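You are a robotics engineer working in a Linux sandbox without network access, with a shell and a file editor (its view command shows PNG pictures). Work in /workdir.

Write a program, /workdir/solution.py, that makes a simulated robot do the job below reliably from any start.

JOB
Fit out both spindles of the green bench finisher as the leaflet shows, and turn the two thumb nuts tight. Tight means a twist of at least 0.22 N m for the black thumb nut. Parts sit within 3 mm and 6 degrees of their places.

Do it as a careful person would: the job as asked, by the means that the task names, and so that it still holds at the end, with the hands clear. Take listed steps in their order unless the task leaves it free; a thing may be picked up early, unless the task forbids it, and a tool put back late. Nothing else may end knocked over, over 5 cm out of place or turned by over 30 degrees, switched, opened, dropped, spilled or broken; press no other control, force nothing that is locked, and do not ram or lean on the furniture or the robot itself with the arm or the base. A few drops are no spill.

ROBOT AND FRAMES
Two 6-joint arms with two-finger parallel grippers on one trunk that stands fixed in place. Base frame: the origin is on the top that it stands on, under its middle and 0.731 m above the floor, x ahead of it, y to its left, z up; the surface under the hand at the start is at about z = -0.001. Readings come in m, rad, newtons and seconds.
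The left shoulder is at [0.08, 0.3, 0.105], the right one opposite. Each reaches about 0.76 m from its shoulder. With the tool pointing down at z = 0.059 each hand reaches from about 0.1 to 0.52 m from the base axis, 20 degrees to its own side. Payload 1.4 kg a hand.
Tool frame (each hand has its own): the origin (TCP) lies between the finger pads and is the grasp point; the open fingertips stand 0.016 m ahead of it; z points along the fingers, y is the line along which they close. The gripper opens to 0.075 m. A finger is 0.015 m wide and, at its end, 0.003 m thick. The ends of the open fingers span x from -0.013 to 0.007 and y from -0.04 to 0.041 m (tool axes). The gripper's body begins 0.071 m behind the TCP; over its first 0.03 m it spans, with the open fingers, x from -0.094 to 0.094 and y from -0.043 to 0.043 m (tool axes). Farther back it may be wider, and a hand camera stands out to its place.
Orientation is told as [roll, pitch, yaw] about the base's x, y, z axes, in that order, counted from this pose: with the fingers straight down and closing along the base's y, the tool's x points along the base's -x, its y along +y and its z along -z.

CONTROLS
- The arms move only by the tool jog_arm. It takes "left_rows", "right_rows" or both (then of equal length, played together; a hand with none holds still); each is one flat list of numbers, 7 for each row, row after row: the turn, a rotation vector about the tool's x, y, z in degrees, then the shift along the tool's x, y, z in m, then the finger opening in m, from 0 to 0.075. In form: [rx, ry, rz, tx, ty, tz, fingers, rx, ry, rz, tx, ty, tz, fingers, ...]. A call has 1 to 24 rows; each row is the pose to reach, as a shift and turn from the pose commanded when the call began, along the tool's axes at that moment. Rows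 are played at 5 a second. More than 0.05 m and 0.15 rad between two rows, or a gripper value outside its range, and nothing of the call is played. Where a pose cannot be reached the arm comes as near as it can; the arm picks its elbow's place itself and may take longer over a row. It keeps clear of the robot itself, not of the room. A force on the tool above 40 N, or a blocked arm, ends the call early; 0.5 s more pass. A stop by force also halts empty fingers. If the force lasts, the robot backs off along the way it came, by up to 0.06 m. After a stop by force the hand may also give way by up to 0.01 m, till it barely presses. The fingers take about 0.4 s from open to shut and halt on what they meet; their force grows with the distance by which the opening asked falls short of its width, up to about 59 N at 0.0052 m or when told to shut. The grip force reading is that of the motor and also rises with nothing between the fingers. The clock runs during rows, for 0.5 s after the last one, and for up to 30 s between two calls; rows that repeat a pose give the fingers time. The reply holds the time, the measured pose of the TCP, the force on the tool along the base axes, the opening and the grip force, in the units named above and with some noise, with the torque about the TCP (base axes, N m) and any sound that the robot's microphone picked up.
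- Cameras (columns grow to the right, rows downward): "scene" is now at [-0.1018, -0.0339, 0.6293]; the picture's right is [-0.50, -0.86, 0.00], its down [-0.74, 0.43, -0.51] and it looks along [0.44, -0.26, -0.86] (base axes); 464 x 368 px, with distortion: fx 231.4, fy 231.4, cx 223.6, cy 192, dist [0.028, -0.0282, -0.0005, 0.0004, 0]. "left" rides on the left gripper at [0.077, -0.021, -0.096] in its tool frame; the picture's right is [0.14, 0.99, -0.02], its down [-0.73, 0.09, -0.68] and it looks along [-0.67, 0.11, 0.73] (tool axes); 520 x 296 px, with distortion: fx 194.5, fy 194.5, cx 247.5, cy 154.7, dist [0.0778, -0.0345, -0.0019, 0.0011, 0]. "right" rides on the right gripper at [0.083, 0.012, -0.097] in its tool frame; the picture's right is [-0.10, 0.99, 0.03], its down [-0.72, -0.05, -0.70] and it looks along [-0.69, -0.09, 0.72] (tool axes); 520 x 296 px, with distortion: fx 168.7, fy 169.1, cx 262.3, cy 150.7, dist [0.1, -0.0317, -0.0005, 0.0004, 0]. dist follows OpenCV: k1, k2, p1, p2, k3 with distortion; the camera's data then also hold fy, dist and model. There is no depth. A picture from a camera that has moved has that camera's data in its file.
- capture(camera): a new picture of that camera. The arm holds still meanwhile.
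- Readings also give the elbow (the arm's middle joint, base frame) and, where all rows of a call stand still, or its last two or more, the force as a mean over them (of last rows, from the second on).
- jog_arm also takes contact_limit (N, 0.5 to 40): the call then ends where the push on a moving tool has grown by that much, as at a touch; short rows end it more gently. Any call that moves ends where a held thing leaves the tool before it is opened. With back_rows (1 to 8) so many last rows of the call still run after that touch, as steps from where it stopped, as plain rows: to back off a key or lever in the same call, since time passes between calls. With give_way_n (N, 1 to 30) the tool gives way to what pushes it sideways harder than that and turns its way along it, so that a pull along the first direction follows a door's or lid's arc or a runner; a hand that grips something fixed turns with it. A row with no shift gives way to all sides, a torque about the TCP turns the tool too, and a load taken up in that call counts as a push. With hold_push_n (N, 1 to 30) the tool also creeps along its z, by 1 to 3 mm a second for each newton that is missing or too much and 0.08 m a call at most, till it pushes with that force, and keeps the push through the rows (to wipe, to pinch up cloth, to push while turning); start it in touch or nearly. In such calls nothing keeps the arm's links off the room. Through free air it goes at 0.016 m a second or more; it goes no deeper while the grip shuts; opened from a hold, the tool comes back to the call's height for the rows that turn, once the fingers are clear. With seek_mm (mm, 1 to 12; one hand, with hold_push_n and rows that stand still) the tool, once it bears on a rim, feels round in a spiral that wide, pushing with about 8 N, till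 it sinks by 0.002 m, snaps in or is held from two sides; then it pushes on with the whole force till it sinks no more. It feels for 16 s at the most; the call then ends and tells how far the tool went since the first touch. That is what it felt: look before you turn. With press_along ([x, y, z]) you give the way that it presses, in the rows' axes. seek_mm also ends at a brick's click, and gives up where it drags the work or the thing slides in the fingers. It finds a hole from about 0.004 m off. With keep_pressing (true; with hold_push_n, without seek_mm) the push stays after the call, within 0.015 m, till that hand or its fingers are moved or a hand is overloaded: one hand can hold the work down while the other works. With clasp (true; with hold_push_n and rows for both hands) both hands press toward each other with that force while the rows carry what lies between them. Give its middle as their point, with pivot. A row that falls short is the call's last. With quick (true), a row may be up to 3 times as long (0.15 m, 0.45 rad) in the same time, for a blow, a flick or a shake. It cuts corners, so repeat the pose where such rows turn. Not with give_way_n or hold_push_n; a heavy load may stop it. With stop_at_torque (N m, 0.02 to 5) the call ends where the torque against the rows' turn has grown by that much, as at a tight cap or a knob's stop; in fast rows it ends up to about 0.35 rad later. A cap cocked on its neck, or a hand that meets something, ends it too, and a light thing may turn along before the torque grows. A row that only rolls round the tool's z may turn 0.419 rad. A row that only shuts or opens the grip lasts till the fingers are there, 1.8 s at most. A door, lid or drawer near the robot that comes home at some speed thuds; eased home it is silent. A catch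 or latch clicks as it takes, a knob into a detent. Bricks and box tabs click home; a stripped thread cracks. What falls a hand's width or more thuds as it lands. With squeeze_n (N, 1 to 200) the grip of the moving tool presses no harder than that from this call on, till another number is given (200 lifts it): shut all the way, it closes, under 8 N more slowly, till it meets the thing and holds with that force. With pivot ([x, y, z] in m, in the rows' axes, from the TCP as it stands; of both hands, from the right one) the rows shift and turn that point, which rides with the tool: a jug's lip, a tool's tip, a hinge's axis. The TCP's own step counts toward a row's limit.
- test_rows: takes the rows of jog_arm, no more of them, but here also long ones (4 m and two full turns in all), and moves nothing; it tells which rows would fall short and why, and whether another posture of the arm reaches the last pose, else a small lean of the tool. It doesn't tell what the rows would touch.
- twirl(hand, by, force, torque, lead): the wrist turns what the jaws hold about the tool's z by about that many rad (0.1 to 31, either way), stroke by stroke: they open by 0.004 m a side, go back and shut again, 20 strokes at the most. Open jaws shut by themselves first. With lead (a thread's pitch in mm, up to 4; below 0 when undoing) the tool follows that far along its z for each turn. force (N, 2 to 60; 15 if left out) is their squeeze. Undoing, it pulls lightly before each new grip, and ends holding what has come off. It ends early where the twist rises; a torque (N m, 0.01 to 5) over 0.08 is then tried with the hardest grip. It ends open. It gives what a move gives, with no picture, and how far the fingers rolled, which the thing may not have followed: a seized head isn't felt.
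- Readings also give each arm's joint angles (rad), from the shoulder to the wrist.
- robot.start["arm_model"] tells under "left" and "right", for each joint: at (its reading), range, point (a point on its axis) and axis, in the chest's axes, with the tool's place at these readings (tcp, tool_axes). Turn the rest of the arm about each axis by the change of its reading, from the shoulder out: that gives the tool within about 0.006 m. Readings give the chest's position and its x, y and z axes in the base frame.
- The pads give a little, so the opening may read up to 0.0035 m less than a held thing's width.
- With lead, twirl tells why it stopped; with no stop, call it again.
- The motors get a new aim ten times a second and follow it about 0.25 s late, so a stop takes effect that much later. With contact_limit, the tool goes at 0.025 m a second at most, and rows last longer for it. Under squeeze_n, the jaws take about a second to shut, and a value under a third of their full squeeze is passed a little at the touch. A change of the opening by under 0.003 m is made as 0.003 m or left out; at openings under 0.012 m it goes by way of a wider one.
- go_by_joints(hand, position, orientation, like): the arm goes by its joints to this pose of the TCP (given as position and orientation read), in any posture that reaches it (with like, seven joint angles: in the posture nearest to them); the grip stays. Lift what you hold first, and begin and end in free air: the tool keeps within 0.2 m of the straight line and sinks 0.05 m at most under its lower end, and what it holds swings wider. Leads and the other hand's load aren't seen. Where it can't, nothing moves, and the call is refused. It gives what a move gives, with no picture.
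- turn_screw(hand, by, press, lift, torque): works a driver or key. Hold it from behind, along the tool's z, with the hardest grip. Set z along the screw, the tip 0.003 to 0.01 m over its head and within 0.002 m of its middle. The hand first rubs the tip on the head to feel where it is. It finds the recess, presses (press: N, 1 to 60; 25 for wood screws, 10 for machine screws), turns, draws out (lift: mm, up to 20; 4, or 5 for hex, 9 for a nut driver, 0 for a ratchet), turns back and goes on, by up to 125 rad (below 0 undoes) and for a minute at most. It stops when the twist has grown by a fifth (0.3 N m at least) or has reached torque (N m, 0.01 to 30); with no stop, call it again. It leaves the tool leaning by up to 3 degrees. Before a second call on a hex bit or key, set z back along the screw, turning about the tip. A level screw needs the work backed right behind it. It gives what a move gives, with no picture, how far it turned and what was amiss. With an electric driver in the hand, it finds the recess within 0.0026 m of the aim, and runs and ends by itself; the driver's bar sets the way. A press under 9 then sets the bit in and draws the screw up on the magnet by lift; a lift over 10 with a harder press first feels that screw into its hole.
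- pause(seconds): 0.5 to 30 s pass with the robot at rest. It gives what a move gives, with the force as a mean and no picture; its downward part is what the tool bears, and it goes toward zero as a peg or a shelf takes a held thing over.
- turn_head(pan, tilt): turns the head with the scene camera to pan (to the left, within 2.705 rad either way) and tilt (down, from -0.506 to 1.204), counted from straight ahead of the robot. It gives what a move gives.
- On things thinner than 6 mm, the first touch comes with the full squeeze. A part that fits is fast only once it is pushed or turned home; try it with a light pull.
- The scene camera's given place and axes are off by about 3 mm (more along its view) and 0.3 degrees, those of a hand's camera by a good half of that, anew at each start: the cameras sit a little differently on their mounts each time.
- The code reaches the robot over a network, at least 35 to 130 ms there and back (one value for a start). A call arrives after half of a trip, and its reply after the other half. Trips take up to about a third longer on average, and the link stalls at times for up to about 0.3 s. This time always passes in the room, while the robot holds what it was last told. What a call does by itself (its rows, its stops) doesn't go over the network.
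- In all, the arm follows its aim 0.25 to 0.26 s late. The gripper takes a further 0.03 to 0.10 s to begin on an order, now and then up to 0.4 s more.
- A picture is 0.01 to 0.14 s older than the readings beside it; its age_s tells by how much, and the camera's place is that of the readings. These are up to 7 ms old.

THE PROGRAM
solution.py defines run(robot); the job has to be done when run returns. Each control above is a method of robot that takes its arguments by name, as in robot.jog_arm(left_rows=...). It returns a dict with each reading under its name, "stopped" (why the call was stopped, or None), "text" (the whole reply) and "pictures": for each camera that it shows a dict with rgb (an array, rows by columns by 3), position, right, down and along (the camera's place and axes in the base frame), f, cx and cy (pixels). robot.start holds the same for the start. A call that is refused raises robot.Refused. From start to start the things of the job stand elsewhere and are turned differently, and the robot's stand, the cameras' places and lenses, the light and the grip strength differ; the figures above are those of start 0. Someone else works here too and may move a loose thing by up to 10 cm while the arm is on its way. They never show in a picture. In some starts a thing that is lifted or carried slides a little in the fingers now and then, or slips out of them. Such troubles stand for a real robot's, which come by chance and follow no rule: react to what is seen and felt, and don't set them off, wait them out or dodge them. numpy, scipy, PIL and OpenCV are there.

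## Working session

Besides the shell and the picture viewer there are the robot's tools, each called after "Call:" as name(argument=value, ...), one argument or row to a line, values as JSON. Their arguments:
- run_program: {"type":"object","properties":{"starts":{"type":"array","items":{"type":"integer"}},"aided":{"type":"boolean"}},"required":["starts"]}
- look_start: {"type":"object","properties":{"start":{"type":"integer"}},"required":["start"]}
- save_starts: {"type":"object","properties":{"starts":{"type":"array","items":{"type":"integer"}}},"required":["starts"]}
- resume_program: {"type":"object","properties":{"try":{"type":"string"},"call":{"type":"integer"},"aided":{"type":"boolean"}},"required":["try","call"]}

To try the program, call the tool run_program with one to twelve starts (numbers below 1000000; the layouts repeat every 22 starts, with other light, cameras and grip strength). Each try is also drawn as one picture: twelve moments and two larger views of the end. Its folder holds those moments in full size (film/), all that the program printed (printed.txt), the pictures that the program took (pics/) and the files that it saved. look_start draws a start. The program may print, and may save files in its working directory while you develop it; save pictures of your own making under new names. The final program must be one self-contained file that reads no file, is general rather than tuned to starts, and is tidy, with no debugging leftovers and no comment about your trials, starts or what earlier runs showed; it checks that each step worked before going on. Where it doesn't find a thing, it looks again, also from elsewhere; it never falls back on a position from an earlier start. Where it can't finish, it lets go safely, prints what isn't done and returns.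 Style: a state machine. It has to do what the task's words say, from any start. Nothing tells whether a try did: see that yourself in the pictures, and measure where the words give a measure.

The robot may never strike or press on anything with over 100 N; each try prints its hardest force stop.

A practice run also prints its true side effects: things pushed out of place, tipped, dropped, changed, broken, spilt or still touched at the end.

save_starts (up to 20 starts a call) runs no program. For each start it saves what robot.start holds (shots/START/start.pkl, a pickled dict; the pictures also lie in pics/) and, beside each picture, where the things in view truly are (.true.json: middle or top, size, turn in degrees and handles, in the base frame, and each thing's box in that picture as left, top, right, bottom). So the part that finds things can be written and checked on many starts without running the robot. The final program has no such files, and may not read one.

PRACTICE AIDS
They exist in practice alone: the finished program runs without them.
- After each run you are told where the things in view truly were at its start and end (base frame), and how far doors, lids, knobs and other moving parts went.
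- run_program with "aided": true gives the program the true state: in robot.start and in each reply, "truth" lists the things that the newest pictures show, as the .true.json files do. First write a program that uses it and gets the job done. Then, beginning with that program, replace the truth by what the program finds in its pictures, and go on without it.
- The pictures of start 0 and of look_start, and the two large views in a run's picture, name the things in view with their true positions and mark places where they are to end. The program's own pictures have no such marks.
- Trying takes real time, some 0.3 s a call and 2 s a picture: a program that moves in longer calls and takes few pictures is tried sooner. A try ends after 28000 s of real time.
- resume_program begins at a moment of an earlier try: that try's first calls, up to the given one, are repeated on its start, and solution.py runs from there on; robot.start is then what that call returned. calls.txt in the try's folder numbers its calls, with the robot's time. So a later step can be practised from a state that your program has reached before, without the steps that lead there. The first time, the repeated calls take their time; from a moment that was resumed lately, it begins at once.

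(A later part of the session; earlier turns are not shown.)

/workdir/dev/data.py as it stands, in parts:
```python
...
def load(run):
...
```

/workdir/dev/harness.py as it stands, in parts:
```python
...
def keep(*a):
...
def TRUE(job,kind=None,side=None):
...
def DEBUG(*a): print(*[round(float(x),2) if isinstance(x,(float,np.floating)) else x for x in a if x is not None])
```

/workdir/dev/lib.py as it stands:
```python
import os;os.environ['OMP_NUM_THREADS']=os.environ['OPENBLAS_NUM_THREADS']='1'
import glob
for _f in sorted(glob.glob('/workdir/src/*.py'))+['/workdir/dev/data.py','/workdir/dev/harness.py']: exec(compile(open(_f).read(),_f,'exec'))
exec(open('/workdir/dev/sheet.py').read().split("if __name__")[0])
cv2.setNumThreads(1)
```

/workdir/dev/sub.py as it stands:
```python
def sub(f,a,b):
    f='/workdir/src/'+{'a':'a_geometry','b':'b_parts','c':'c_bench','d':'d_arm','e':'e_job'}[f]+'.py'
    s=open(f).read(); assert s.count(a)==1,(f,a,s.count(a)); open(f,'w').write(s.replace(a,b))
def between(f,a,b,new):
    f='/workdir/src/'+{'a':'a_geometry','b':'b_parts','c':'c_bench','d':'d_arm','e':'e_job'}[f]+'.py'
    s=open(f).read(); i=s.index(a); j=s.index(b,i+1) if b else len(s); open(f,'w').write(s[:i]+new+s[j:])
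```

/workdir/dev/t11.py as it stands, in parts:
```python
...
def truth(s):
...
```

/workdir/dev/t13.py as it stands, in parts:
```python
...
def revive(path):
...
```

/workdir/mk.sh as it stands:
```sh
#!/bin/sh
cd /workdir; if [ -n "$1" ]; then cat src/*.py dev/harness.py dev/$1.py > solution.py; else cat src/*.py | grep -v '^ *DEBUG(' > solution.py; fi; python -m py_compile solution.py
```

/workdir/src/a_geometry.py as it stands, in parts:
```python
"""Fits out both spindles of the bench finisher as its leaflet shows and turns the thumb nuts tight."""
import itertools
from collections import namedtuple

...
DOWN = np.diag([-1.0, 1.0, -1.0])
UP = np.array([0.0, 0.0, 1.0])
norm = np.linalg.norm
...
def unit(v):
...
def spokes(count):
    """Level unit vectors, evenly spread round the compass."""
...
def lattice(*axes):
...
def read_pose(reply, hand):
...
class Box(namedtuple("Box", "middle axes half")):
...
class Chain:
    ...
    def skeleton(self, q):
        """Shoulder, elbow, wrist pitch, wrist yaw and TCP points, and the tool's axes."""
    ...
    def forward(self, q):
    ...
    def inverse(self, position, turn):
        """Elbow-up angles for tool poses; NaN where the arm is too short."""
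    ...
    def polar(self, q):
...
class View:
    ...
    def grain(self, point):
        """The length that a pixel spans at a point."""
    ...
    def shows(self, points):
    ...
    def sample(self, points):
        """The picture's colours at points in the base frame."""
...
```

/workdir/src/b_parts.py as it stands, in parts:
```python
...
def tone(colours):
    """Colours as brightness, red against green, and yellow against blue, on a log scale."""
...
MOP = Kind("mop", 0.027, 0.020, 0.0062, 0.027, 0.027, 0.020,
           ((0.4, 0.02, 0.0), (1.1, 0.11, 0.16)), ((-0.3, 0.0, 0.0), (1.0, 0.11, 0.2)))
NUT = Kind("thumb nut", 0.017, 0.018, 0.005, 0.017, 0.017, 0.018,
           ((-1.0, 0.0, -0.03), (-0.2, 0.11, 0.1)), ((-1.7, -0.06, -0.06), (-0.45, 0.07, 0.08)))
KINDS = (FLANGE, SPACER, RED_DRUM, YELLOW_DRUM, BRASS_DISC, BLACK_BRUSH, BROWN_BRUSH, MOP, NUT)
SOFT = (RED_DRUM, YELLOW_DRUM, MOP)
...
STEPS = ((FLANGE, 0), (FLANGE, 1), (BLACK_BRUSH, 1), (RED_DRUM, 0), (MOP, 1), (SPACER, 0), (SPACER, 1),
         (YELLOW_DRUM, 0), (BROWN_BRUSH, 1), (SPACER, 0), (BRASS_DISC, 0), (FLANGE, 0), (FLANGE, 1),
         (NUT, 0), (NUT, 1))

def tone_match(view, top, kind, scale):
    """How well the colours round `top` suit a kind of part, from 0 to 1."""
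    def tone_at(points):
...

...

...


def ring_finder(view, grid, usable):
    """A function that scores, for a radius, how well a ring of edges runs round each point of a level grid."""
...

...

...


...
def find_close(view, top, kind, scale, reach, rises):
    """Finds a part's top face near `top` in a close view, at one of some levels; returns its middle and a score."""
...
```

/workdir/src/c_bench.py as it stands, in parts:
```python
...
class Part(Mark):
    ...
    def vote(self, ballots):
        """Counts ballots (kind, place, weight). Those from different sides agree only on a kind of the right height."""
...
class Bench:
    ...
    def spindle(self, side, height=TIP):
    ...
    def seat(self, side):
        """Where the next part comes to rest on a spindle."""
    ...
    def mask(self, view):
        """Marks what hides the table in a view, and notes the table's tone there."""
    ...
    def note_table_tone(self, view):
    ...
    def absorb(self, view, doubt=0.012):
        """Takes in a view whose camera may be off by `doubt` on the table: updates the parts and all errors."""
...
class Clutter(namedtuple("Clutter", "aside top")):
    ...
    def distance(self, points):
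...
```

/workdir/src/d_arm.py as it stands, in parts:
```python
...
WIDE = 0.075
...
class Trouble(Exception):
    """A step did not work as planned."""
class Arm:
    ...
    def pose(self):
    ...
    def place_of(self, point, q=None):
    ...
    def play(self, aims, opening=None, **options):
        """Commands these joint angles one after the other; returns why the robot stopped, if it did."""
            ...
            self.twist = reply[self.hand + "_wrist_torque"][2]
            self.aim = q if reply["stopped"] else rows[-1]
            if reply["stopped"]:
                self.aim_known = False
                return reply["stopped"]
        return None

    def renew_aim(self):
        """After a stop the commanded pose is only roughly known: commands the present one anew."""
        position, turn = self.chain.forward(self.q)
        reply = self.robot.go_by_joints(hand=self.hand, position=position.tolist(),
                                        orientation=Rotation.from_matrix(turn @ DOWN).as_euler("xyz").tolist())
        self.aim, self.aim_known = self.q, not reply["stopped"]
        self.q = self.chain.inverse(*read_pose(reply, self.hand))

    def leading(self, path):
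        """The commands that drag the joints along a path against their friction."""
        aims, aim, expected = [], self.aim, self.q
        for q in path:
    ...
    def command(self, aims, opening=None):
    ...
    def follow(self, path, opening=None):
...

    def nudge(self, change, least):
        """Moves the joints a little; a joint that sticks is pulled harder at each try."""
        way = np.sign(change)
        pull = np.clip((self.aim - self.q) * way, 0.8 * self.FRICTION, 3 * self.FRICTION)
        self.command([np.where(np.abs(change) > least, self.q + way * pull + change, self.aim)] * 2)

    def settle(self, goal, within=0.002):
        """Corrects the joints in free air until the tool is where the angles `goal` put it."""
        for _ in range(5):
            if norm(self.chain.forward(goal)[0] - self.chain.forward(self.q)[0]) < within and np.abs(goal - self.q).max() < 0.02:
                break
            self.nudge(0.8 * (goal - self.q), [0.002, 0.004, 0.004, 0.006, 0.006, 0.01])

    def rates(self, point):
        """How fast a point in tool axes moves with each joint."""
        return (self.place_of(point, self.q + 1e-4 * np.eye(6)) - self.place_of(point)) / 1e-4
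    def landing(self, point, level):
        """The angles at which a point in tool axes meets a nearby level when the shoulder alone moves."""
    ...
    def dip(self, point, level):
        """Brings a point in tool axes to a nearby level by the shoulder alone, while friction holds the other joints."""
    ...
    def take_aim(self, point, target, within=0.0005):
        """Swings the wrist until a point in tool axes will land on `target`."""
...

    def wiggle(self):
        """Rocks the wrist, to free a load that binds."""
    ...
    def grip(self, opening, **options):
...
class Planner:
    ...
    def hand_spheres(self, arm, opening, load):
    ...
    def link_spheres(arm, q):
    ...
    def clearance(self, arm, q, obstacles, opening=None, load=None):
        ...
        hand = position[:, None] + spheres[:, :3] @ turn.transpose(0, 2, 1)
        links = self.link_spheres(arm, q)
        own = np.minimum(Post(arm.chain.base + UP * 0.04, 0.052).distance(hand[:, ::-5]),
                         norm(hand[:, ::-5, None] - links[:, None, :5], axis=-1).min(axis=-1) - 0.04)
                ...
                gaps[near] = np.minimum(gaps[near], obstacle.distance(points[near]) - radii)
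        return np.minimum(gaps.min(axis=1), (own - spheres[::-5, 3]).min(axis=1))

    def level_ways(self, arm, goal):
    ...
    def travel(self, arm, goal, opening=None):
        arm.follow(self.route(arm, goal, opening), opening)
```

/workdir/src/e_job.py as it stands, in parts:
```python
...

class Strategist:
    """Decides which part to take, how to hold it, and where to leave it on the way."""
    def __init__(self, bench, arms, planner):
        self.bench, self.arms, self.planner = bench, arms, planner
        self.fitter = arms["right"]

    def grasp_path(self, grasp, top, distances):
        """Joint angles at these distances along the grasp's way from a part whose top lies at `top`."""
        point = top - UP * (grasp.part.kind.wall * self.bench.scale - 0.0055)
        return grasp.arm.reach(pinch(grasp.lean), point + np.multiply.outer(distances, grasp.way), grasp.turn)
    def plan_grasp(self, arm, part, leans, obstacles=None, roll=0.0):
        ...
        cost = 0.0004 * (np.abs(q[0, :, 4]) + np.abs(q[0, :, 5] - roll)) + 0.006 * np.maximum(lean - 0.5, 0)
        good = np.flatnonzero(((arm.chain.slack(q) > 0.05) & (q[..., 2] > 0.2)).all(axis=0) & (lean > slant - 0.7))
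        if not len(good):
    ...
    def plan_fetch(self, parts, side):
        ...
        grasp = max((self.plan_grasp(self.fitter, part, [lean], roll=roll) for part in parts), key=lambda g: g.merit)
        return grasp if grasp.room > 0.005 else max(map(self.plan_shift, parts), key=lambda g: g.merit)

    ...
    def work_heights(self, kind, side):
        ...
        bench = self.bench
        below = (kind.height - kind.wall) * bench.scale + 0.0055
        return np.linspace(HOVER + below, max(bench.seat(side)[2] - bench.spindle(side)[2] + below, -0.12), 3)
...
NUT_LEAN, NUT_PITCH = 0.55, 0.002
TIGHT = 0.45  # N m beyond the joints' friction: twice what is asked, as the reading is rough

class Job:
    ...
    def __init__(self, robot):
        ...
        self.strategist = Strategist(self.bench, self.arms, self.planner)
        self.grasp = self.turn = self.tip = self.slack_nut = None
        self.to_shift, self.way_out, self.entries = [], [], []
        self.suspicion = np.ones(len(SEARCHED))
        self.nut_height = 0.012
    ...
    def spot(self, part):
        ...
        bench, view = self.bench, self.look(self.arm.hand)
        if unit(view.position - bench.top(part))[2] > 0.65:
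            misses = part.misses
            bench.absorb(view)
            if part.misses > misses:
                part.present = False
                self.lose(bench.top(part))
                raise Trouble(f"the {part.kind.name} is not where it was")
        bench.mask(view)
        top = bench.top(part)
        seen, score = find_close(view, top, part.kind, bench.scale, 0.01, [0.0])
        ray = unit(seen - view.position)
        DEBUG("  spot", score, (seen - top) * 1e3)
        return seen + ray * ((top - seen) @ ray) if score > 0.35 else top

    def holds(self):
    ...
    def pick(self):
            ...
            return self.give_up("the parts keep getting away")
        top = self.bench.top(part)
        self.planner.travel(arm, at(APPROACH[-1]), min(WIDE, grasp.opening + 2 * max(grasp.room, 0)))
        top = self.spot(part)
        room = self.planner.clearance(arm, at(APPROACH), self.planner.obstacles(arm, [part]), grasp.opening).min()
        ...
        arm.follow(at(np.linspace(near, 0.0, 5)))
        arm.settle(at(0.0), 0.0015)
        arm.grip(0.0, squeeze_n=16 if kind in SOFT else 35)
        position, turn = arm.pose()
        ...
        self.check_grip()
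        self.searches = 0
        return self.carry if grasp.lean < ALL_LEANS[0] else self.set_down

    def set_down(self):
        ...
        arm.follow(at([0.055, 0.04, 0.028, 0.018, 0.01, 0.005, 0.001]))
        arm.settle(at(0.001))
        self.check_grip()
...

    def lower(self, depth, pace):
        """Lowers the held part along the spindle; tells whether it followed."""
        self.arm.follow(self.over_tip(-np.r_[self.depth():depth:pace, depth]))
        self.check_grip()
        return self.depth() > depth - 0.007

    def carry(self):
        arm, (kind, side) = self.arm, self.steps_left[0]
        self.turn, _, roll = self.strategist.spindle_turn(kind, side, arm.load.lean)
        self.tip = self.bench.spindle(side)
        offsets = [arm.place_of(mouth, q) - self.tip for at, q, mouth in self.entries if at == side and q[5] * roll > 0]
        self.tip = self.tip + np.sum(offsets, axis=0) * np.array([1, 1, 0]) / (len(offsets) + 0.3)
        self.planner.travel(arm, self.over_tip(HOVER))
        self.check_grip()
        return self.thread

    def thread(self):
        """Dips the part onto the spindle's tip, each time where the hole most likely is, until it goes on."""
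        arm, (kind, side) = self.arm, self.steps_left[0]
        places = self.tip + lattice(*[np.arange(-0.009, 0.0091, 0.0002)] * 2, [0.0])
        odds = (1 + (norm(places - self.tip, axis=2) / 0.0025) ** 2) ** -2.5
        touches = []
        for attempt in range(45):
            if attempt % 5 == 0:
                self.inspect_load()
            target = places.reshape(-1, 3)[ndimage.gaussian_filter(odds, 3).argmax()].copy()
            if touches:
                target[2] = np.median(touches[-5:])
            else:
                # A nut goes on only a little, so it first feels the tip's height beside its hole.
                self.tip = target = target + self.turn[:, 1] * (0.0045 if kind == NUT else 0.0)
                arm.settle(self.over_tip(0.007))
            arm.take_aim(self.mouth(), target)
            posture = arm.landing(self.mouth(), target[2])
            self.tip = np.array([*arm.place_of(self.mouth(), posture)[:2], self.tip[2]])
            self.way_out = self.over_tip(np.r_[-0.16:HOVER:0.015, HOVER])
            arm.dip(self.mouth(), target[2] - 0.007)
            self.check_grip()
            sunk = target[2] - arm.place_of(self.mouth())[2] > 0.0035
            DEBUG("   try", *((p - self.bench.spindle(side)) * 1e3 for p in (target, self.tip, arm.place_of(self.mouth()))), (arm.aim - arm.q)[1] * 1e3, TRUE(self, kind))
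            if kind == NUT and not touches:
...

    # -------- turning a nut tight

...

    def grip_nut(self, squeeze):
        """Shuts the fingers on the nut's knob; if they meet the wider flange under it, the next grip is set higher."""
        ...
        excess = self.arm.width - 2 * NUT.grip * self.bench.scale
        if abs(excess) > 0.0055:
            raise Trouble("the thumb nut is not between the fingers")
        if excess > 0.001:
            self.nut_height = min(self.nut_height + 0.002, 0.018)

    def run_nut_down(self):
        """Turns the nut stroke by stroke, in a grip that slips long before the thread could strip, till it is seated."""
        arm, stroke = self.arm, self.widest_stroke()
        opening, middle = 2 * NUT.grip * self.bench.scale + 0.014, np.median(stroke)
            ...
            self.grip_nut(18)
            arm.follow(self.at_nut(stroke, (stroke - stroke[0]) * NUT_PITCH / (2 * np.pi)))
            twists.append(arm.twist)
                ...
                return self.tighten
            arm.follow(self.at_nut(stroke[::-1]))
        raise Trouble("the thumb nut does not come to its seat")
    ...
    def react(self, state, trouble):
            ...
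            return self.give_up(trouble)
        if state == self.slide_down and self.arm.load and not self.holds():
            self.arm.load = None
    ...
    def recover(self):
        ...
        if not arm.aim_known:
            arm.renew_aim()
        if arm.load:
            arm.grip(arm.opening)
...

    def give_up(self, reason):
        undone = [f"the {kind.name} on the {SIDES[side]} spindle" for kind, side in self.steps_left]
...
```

```bash
cd /workdir && cat > dev/t22.py <<'EOF'
__name__='x';exec(open('dev/t21.py').read())
np.set_printoptions(precision=2)
Q=np.array([e[0] for e in E]);op=np.array([e[1] for e in E]);pol=np.array([C.polar(q) for q in Q]);k=pol[:,1]<.24;Q,op,pol=Q[k],op[k],pol[k]
L=pickle.load(open('runs/021_start0/log.pkl','rb'));Q[0]=C.inverse(*read_pose(L[170][2],'right'))
S=P.hand_spheres(arm,.075,None);p,R=C.forward(Q);H=p[:,None]+S[...,:3]@R.transpose(0,2,1);sk=C.skeleton(Q)[0]
cam=np.zeros(len(S));cam[-15]=1
def parts(x):
    r=S[...,3]+cam*x[0];B=C.base*[1,1,0]
    u=unit(sk[:,1]-sk[:,0])[:,None];d=H-sk[:,:1];t=np.clip((d*u).sum(-1),0,.26);b=norm(d-t[...,None]*u,axis=-1)-x[1]-r
    c=Box(B+[x[6],0,0],np.eye(3),x[2:5]).distance(H)-x[5]-r
    return np.array([b,c])
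f=lambda x:parts(x).min((0,2))*1e3
for x0 in ([0,.044,.01,.08,.05,.024,0],[0,.044,.04,.11,.07,.0,0]):
  s=least_squares(f,x0,loss='soft_l1',f_scale=2,x_scale=.01);r=f(s.x)
  print(s.x*1e3,np.percentile(r,[0,2,10,50,90,98,100]),r[0])
X=parts(s.x)
for i in np.r_[np.argsort(r)[:4],np.argsort(r)[-5:]]: k,j=np.unravel_index(X[:,i].argmin(),X[:,i].shape);print('  ',round(r[i],1),k,S[j,:3]*1e3,pol[i,:5],op[i])
EOF
python dev/t22.py 2>&1 | tail -22
```

```text
[ -6.37  41.32  46.92 113.43  71.51 -12.63  -2.24] [-15.48  -9.48  -5.08  -0.05   6.24  13.7   18.52] -1.4281063009819879
[ -6.4   41.33  83.14 152.27 111.69 -50.98  -1.79] [-15.46  -9.46  -4.76  -0.11   6.42  13.68  17.97] -1.446419577985504
   -15.5 0 [  91.64   11.72 -105.94] [-1.28  0.07  0.1  -0.19  0.03] 0.04
   -14.5 0 [  91.64   11.72 -105.94] [-0.58  0.09  0.11 -0.05  0.02] 0.075
   -13.8 0 [  91.64   11.72 -105.94] [-0.88  0.07  0.1  -0.23  0.08] 0.04
   -13.0 0 [  91.64   11.72 -105.94] [1.03 0.1  0.12 0.25 0.17] 0.04
   14.9 1 [  91.64   11.72 -105.94] [-0.87  0.14  0.01  0.71  0.21] 0.04
   15.0 0 [  91.64   11.72 -105.94] [-0.85  0.14  0.02  0.71  0.12] 0.04
   15.5 1 [  91.64   11.72 -105.94] [-1.01  0.14  0.    0.72  0.2 ] 0.04
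   16.9 0 [  91.64   11.72 -105.94] [-0.85  0.12  0.02  0.85 -0.06] 0.075
   18.0 1 [  8.    59.62 -33.  ] [ 1.1   0.18  0.04  1.39 -0.55] 0.04
```

```bash
cd /workdir && cat > /tmp/ed.py <<'EOF'
exec(open('/workdir/dev/sub.py').read())
between('b','def tone_match','def ring_finder','''def tone_at(view, points):
    """The middle tone at those points that a view shows, counted from the table's."""
    shown = view.shows(points)
    return np.median(tone(view.sample(points[shown])), axis=0) - view.table_tone if shown.sum() > 2 else np.full(3, np.nan)


def tone_misfit(seen, bounds):
    return np.nansum(((seen - np.clip(seen, *bounds)) / [0.25, 0.1, 0.15]) ** 2)


def face_tone(view, top, kind, scale):
    return tone_at(view, top + spokes(32) * (kind.hole + kind.face) / 2 * scale)


def tone_match(view, top, kind, scale):
    """How well the colours round `top` suit a kind of part, from 0 to 1."""
    ways = spokes(32)
    around = tone_at(view, top + (ways * (kind.radius + 0.012) - UP * kind.height / 2) * scale)
    light = np.clip(np.nan_to_num(around), -0.6, 0.3) * [1, 0, 0]
    misfit = tone_misfit(face_tone(view, top, kind, scale) - light, kind.top)
    if kind.grip < kind.radius:
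        misfit += tone_misfit(tone_at(view, top + (ways * 0.77 * kind.radius - UP * kind.wall) * scale) - light, kind.side)
    else:
        rim = top + ways[np.argsort(ways @ (top - view.position))[:10]] * (kind.radius - 0.0008) * scale
        sight = view.position - rim[0]
        wall_pixels = kind.height * (sight @ unit(rim[0] - top)) / sight[2] / view.grain(top)
        wall = [tone_at(view, rim - UP * share * kind.height * scale) - light for share in (0.0, 0.4)]
        misfit += np.clip(wall_pixels / 4, 0.05, 1) * min(12, *(tone_misfit(seen, kind.side) for seen in wall))
    return np.exp(-0.5 * misfit)


''')
sub('d','''            self.aim = q if reply["stopped"] else rows[-1]
            if reply["stopped"]:
                self.aim_known = False
                return reply["stopped"]
        return None
''','''            self.aim = rows[-1]
            if reply["stopped"] or "out of reach" in reply["text"]:
                self.aim, self.aim_known = q, False
                return reply["stopped"] or "short of its aim"
        return None
''')
between('d','    def renew_aim','    def leading','''    def renew_aim(self):
        """After a stop the commanded pose is only roughly known: commands the present one anew, if there is room."""
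        if not self.aim_known:
            position, turn = self.chain.forward(self.q)
            with contextlib.suppress(self.robot.Refused):
                reply = self.robot.go_by_joints(hand=self.hand, position=position.tolist(),
                                                orientation=Rotation.from_matrix(turn @ DOWN).as_euler("xyz").tolist())
                self.aim, self.aim_known = self.q, not reply["stopped"]
                self.q = self.chain.inverse(*read_pose(reply, self.hand))

''')
sub('a','import itertools','import contextlib\nimport itertools')
between('d','    def nudge','    def rates','''    def nudge(self, change, least):
        """Moves the joints a little; a joint that sticks is pulled harder at each try."""
        way = np.sign(change) * (np.abs(change) > least)
        pull = np.clip((self.aim - self.q) * way, 0.8 * self.FRICTION, 3 * self.FRICTION)
        if way.any():
            self.command([np.where(way, self.q + way * pull + change, self.aim)] * 2)

    def settle(self, goal, within=0.002, tries=5):
        """Corrects the joints in free air until the tool is where the angles `goal` put it."""
        for _ in range(tries):
            if norm(self.chain.forward(goal)[0] - self.chain.forward(self.q)[0]) < within and np.abs(goal - self.q).max() < 0.02:
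                break
            self.nudge(0.8 * (goal - self.q), [0.002, 0.004, 0.004, 0.006, 0.006, 0.01])

''')
between('d','    def wiggle','    def grip','')
between('d','        links = self.link_spheres(arm, q)\n','        radii = ','''        points = np.concatenate([hand, self.link_spheres(arm, q)[:, 2:]], axis=1)
''')
sub('d','''        return np.minimum(gaps.min(axis=1), (own - spheres[::-5, 3]).min(axis=1))
''','''        return np.minimum(gaps.min(axis=1), self.own_clearance(arm, q))

    def own_clearance(self, arm, q):
        """The gap between the open hand and the space round its own foot and upper arm that the robot keeps it from."""
        spheres = self.hand_spheres(arm, WIDE, None)
        joints, turn = arm.chain.skeleton(q)
        hand = joints[:, 4:] + spheres[:, :3] @ turn.transpose(0, 2, 1)
        foot = Box(arm.chain.base * [1, 1, 0], np.eye(3), np.array([0.04, 0.108, 0.066])).distance(hand)
        upper, reach = unit(joints[:, 1:2] - joints[:, :1]), hand - joints[:, :1]
        beside = norm(reach - upper * np.maximum(np.sum(reach * upper, axis=2, keepdims=True), 0), axis=2) - 0.046
        return np.min(np.minimum(foot, beside) - spheres[:, 3], axis=1)
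''')
sub('d','''        arm.follow(self.route(arm, goal, opening), opening)''','''        arm.renew_aim()
        arm.follow(self.route(arm, goal, opening), opening)''')

sub('e','''class Strategist:''','''def pinch_depth(kind, scale):
    """How far under a part's top the fingertips hold it."""
    return min(kind.wall * scale - 0.0058, 0.5 * kind.wall * scale)


class Strategist:''')
sub('e','''        self.fitter = arms["right"]
''','''        self.fitter = arms["right"]
        self.failed = []
''')
sub('e','(grasp.part.kind.wall * self.bench.scale - 0.0055)','pinch_depth(grasp.part.kind, self.bench.scale)')
sub('e','''        good = np.flatnonzero(((arm''','''        for failed in self.failed:
            if failed.part is part and failed.arm is arm:
                cost += 0.006 * np.exp(-np.sum((turn - failed.turn) ** 2, axis=(1, 2)) / 0.3)
        good = np.flatnonzero(((arm''')
sub('e','return grasp if grasp.room > 0.005 else max(map','return grasp if grasp.room > 0.005 and grasp.merit > 0.003 else max(map')
sub('e','below = (kind.height - kind.wall) * bench.scale + 0.0055','below = kind.height * bench.scale - pinch_depth(kind, bench.scale)')
sub('e','TIGHT = 0.45  # N m beyond the joints\' friction: twice what is asked','TIGHT = 0.42  # N m beyond the joints\' friction: nearly twice what is asked')
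sub('e','''        self.grasp = self.turn = self.tip = self.slack_nut = None
        self.to_shift, self.way_out, self.entries = [], [], []
''','''        self.grasp = self.turn = self.tip = self.viewpoint = self.slack_nut = None
        self.to_shift, self.way_out, self.spindle_errors = [], [], defaultdict(list)
        self.felt_on = False
''')
sub('a','from collections import namedtuple','from collections import defaultdict, namedtuple')
between('e','        if unit(view.position - bench.top(part))[2] > 0.65:\n            misses','        ray = unit(seen','''        misses = part.misses
        if unit(view.position - bench.top(part))[2] > 0.65:
            bench.absorb(view)
        bench.mask(view)
        top = bench.top(part)
        seen, score = find_close(view, top, part.kind, bench.scale, 0.01, [0.0])
        if score > 0.65:
            part.misses = 0
        elif part.misses > misses:
            part.present = False
            self.lose(top)
            raise Trouble(f"the {part.kind.name} is not where it was")
''')
sub('e','''        arm.settle(at(0.0), 0.0015)
        arm.grip(0.0, squeeze_n=16 if kind in SOFT else 35)''','''        arm.settle(at(0.0), tries=2)
        arm.grip(0.0, squeeze_n=12 if kind == MOP else 18 if kind in SOFT else 35)''')
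sub('e','''        top = self.bench.top(part)
        self.planner.travel(arm, at(APP''','''        top = self.bench.top(part)
        self.strategist.failed.append(grasp)
        self.planner.travel(arm, at(APP''')
sub('e','''        self.searches = 0
        return self.carry''','''        self.searches = 0
        return self.carry''')
sub('e','arm.settle(at(0.001))','arm.settle(at(0.001), tries=2)')
between('e','    def lower(self','    # -------- turning a nut tight','''    def lower(self, depth, pace):
        """Lowers the held part along the spindle; tells whether it followed."""
        self.arm.follow(self.over_tip(-np.r_[self.depth():depth:pace, depth]))
        self.check_grip()
        return self.depth() > depth - 0.007

    def held_sideways(self):
        """Whether the spindle keeps the held part from following the hand to the sides."""
        arm, gone = self.arm, []
        middle, turn = arm.place_of(self.mouth()) + UP * 0.001, arm.pose()[1]
        for way in spokes(3):
            arm.follow(arm.reach(self.mouth(), middle + np.outer([0.004, 0.008], way), turn))
            gone.append((arm.place_of(self.mouth()) - middle) @ way)
        arm.follow([arm.reach(self.mouth(), middle, turn)])
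        DEBUG("   sideways", np.array(gone) * 1e3)
        return np.mean(gone) < 0.0045

    def carry(self):
        arm, (kind, side) = self.arm, self.steps_left[0]
        self.turn, _, roll = self.strategist.spindle_turn(kind, side, arm.load.lean)
        errors = self.spindle_errors[side, roll > 0][-3:]
        self.tip = self.bench.spindle(side) + np.sum(errors, axis=0) / (len(errors) + 0.5)
        self.viewpoint, self.felt_on = self.over_tip(HOVER), False
        self.planner.travel(arm, self.viewpoint)
        self.check_grip()
        return self.thread

    def thread(self):
        """Dips the part onto the spindle's tip, each time where the hole most likely is, until it goes on."""
        arm, (kind, side) = self.arm, self.steps_left[0]
        places = self.tip + lattice(*[np.arange(-0.009, 0.0091, 0.0002)] * 2, [0.0])
        odds = (1 + (norm(places - self.tip, axis=2) / 0.0025) ** 2) ** -2.5
        touches = []
        for attempt in range(45):
            if attempt % 5 == 0:
                self.inspect_load()
            target = places.reshape(-1, 3)[ndimage.gaussian_filter(odds, 3).argmax()].copy()
            if touches:
                target[2] = np.median(touches[-5:])
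            else:
                arm.settle(self.over_tip(0.007))
            arm.take_aim(self.mouth(), target)
            self.tip = np.array([*arm.place_of(self.mouth(), arm.landing(self.mouth(), target[2]))[:2], self.tip[2]])
            self.way_out = self.over_tip(np.r_[-0.16:HOVER:0.015, HOVER])
            arm.dip(self.mouth(), target[2] - 0.008)
            self.check_grip()
            reached = arm.place_of(self.mouth())
            DEBUG("   try", *((p - self.bench.spindle(side)) * 1e3 for p in (target, self.tip, reached)), (arm.aim - arm.q)[1] * 1e3, TRUE(self, kind))
            if reached[2] < target[2] - 0.0035 and (self.held_sideways() if kind == NUT else self.lower(0.019, 0.003)):
                self.felt_on = True
                return self.slide_down
            for missed in (self.tip, reached):
                odds *= 1 - 0.65 * np.exp(-(norm((places - missed)[..., :2], axis=2) / 0.0011) ** 4)
            touches.append(reached[2])
            arm.dip(self.mouth(), reached[2] + 0.007)
        raise Trouble(f"the {kind.name} does not go onto its spindle")

    def slide_down(self):
        """Takes the part down to its seat. Where it binds, the hand tilts it this way and that, or lets it slide alone."""
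        kind, side = self.steps_left[0]
        deepest = self.depth() + 0.005 if kind == NUT else np.ptp(self.strategist.work_heights(kind, side)) - HOVER
        tilts = [Rotation.from_rotvec(way * 0.07 * unit(self.turn[:, axis] * [1, 1, 0])).as_matrix() @ self.turn
                 for axis in (1, 0) for way in (1, -1)]
        while tilts:
            depth = min(deepest, self.depth() + 0.03)
            if not self.lower(depth, 0.005 if depth < 0.05 else 0.01) and self.depth() < depth - 0.012:
                DEBUG("   stuck", depth * 1e3, self.depth() * 1e3, TRUE(self, kind))
                self.turn = tilts.pop(0)
            elif depth == deepest:
                break
        self.let_go()
        self.back_out()
        return self.verify

    def verify(self):
        """Looks down the spindle. Two signs of three tell that the part is on it: its feel, its outline, its colour."""
        bench, (kind, side) = self.bench, self.steps_left[0]
        self.planner.travel(self.arm, self.viewpoint)
        view = self.look(self.arm.hand)
        bench.note_table_tone(view)
        top = bench.spindle(side) + UP * 0.011 if kind == NUT else bench.seat(side) + UP * kind.height * bench.scale
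        seen, score = find_close(view, top, kind, bench.scale, 0.006, [0.0])
        misfit = min(tone_misfit(face_tone(view, seen, kind, bench.scale) + [shade, 0, 0], kind.top) for shade in (0, 0.25))
        DEBUG("   on", score, misfit, (seen - top) * 1e3, keep('on', view, side, list(bench.stacks[side]), self.tip, top, bench.scale))
        if sum([self.felt_on, score > 0.33, misfit < 3]) < 2:
            self.lose(top)
            raise Trouble(f"the {kind.name} is not on its spindle")
        if score > 0.45:
            self.spindle_errors[side, self.viewpoint[5] > 0].append(seen - top)
        bench.stacks[side].append(kind)
        if kind == NUT:
            self.slack_nut, self.nut_height = side, 0.012
        return self.choose

''')
between('e','            arm.follow(self.at_nut(stroke, (stroke','            arm.follow(self.at_nut(stroke[::-1]))','''            path = self.at_nut(stroke, (stroke - stroke[0]) * NUT_PITCH / (2 * np.pi))
            width = arm.width
            stopped = arm.play(arm.leading(path), stop_at_torque=0.2) or arm.width < width - 0.003
            twists.append(arm.twist)
            DEBUG("   stroke", arm.twist * 100, arm.width * 1e3, TRUE(self, NUT), stopped or None)
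            arm.grip(opening)
            if stopped or twists[-1] > min(np.median(twists) + 0.13, 0.35):
                arm.renew_aim()
                here = stroke[norm(path - arm.q, axis=1).argmin()]
                arm.follow(self.at_nut(np.linspace(here, min(middle + 0.5, stroke[0]), 12)))
                return self.tighten
''')
between('e','        if state == self.slide_down and','    def give_up','''        if state in (self.thread, self.slide_down):
            return self.recover_at_spindle
        return self.recover_at_nut if state in (self.run_nut_down, self.tighten) else self.recover

    def recover(self):
        """Frees the hand, and lets the search begin where a part has left it."""
        arm = self.arm
        if arm.load:
            arm.grip(arm.opening)
            if not self.holds():
                self.lose(arm.pose()[0])
                self.let_go()
        elif arm.opening == 0:
            arm.grip(max(0.05, arm.width + 0.013))
        arm.renew_aim()
        self.back_out()
        return self.set_down if arm.load else self.choose if arm.surveyed else self.survey

    def recover_at_spindle(self):
        """A part that has left the hand over its spindle may have fallen onto it."""
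        self.recover()
        return self.set_down if self.arm.load else self.verify

    def recover_at_nut(self):
        self.recover()
        self.bench.stacks[self.slack_nut].pop()
        self.slack_nut = None
        return self.verify

''')
EOF
python /tmp/ed.py && ./mk.sh full; cat dev/t11.py
```

```text
exec(open('dev/lib.py').read())
def truth(s):
    D={}
    for f in glob.glob(f'shots/{s}/pics/*.true.json'):
        T=json.load(open(f));T=T if isinstance(T,list) else T.get('things',T)
        for t in T: D[t['name'],tuple(t['centre'])]=t
    return list(D.values())
if __name__=='__main__':
  for s in [k+j for k in range(22) for j in (0,22) if k+j<40 and (j==0 or k in(4,8))]:
    st=pickle.load(open(f'shots/{s}/start.pkl','rb'));R,Lf=Chain(st,'right').base,Chain(st,'left').base
    T=truth(s);o=[]
    for t in T:
        c=np.array(t['centre']);d=norm((c-R)[:2])
        if t['name'] in NAMES and (d>.53 or d<.12): o.append('%s(%.3f,%.3f) %.3f/%.2f'%(NAMES[t['name']],c[0],c[1],d,norm((c-Lf)[:2])))
    lf=[(t['centre'][:2],t['size'][0],t['yaw']) for t in T if 'leaflet' in t['name']]
    print(s,sum(t['name'] in NAMES for t in T),lf,'; '.join(o))
  print(R*1e3)
```

```bash
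cd /workdir && cat > /tmp/ed.py <<'EOF'
exec(open('/workdir/dev/sub.py').read())
between('e','    def recover_at_nut','    def give_up','')
between('e','        if state in (self.thread, self.slide_down):','    def recover(','''        return self.recover_at_spindle if state in (self.thread, self.slide_down) else self.recover

''')
sub('e','''        if abs(excess) > 0.0055:
            raise Trouble("the thumb nut is not between the fingers")
''','''        if abs(excess) > 0.0055:
            if excess < -0.015 and not self.nut_started:
                self.lose(self.bench.spindle(self.slack_nut))
                self.bench.stacks[self.slack_nut].pop()
                self.slack_nut = None
            raise Trouble("the thumb nut is not between the fingers")
        self.nut_started = True
''')
sub('e','self.slack_nut, self.nut_height = side, 0.012','self.slack_nut, self.nut_height, self.nut_started = side, 0.012, False')
sub('e','''        self.felt_on = False
        self.susp''','''        self.felt_on = self.nut_started = False
        self.susp''')
s=open('src/e_job.py').read().replace('self.failed','self.tried').replace('strategist.failed','strategist.tried').replace('for failed in','for tried in').replace('failed.','tried.');open('src/e_job.py','w').write(s)
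EOF
python /tmp/ed.py && ./mk.sh full; cat > dev/t24.py <<'EOF'
__name__='x';exec(open('dev/t11.py').read());exec(open('dev/t13.py').read())
job=revive('runs/020_start21/job35.pkl');B,S=job.bench,job.strategist
for s in range(int(sys.argv[1]),22,2):
    B.parts=[]
    for t in truth(s):
        if t['name'] in NAMES:
            p=Part(t['centre']);p.vote([([k for k in KINDS if NAMES[t['name']] in k.name][0],t['centre'],2.)]);B.parts.append(p)
    for p in B.parts:
        d=norm(p.pose[:2]-job.arm.chain.base[:2])
        if d<.15:
            g=S.plan_fetch([p],[s for k,s in STEPS if k==p.kind][0])
            DEBUG(s,p.kind.name,round(d*1e3),'' if g.part is p else '-> '+g.part.kind.name,g.arm.hand,g.lean,'room',g.room*1e3,g.lean is not None and g.arm.chain.polar(S.grasp_path(g,B.top(g.part),0.))[3])
EOF
python dev/t24.py 0 > /tmp/a.txt & python dev/t24.py 1; wait; cat /tmp/a.txt
```

```text
1 thumb nut 90  right -0.05 room 0.0 -0.62
3 spacer 127  right -0.44 room 10.76 -0.6
5 brass disc 102  right -0.44 room 9.41 -0.7
7 red drum 150  right -0.5 room 19.46 1.22
11 brass disc 118  right -0.44 room 9.52 -0.92
13 black brush 134  right -0.59 room 11.64 1.33
15 thumb nut 107  right -0.25 room 14.04 -0.71
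17 brass disc 135  right -0.44 room 12.21 0.91
17 spacer 130  right -0.44 room 18.32 -0.51
19 thumb nut 122  right 0.05 room 17.15 -0.7
21 red drum 109  right -0.5 room 13.76 -0.66
2 black brush 123  right -0.25 room 23.88 -0.68
4 flange 138  right -0.44 room 8.84 0.81
6 brass disc 87  right -0.2 room -5.51 -0.59
6 brown brush 142  right -0.25 room 15.98 -0.29
8 red drum 105  right -0.5 room 10.33 -0.66
10 spacer 145  right -0.44 room 13.5 -0.45
10 brass disc 105  right -0.15 room -1.31 0.94
12 red drum 140  right -0.5 room 10.59 -1.03
14 spacer 99  right -0.44 room 8.38 -0.68
14 brass disc 141  right -0.44 room 12.65 0.03
16 brass disc 106  right -0.05 room 9.93 -0.69
16 flange 147  right -0.44 room 9.83 -0.06
18 brass disc 127  right -0.2 room 13.21 0.99
18 thumb nut 104  right -0.25 room 11.18 -0.7
20 black brush 143  right -0.59 room 11.47 -1.48
```

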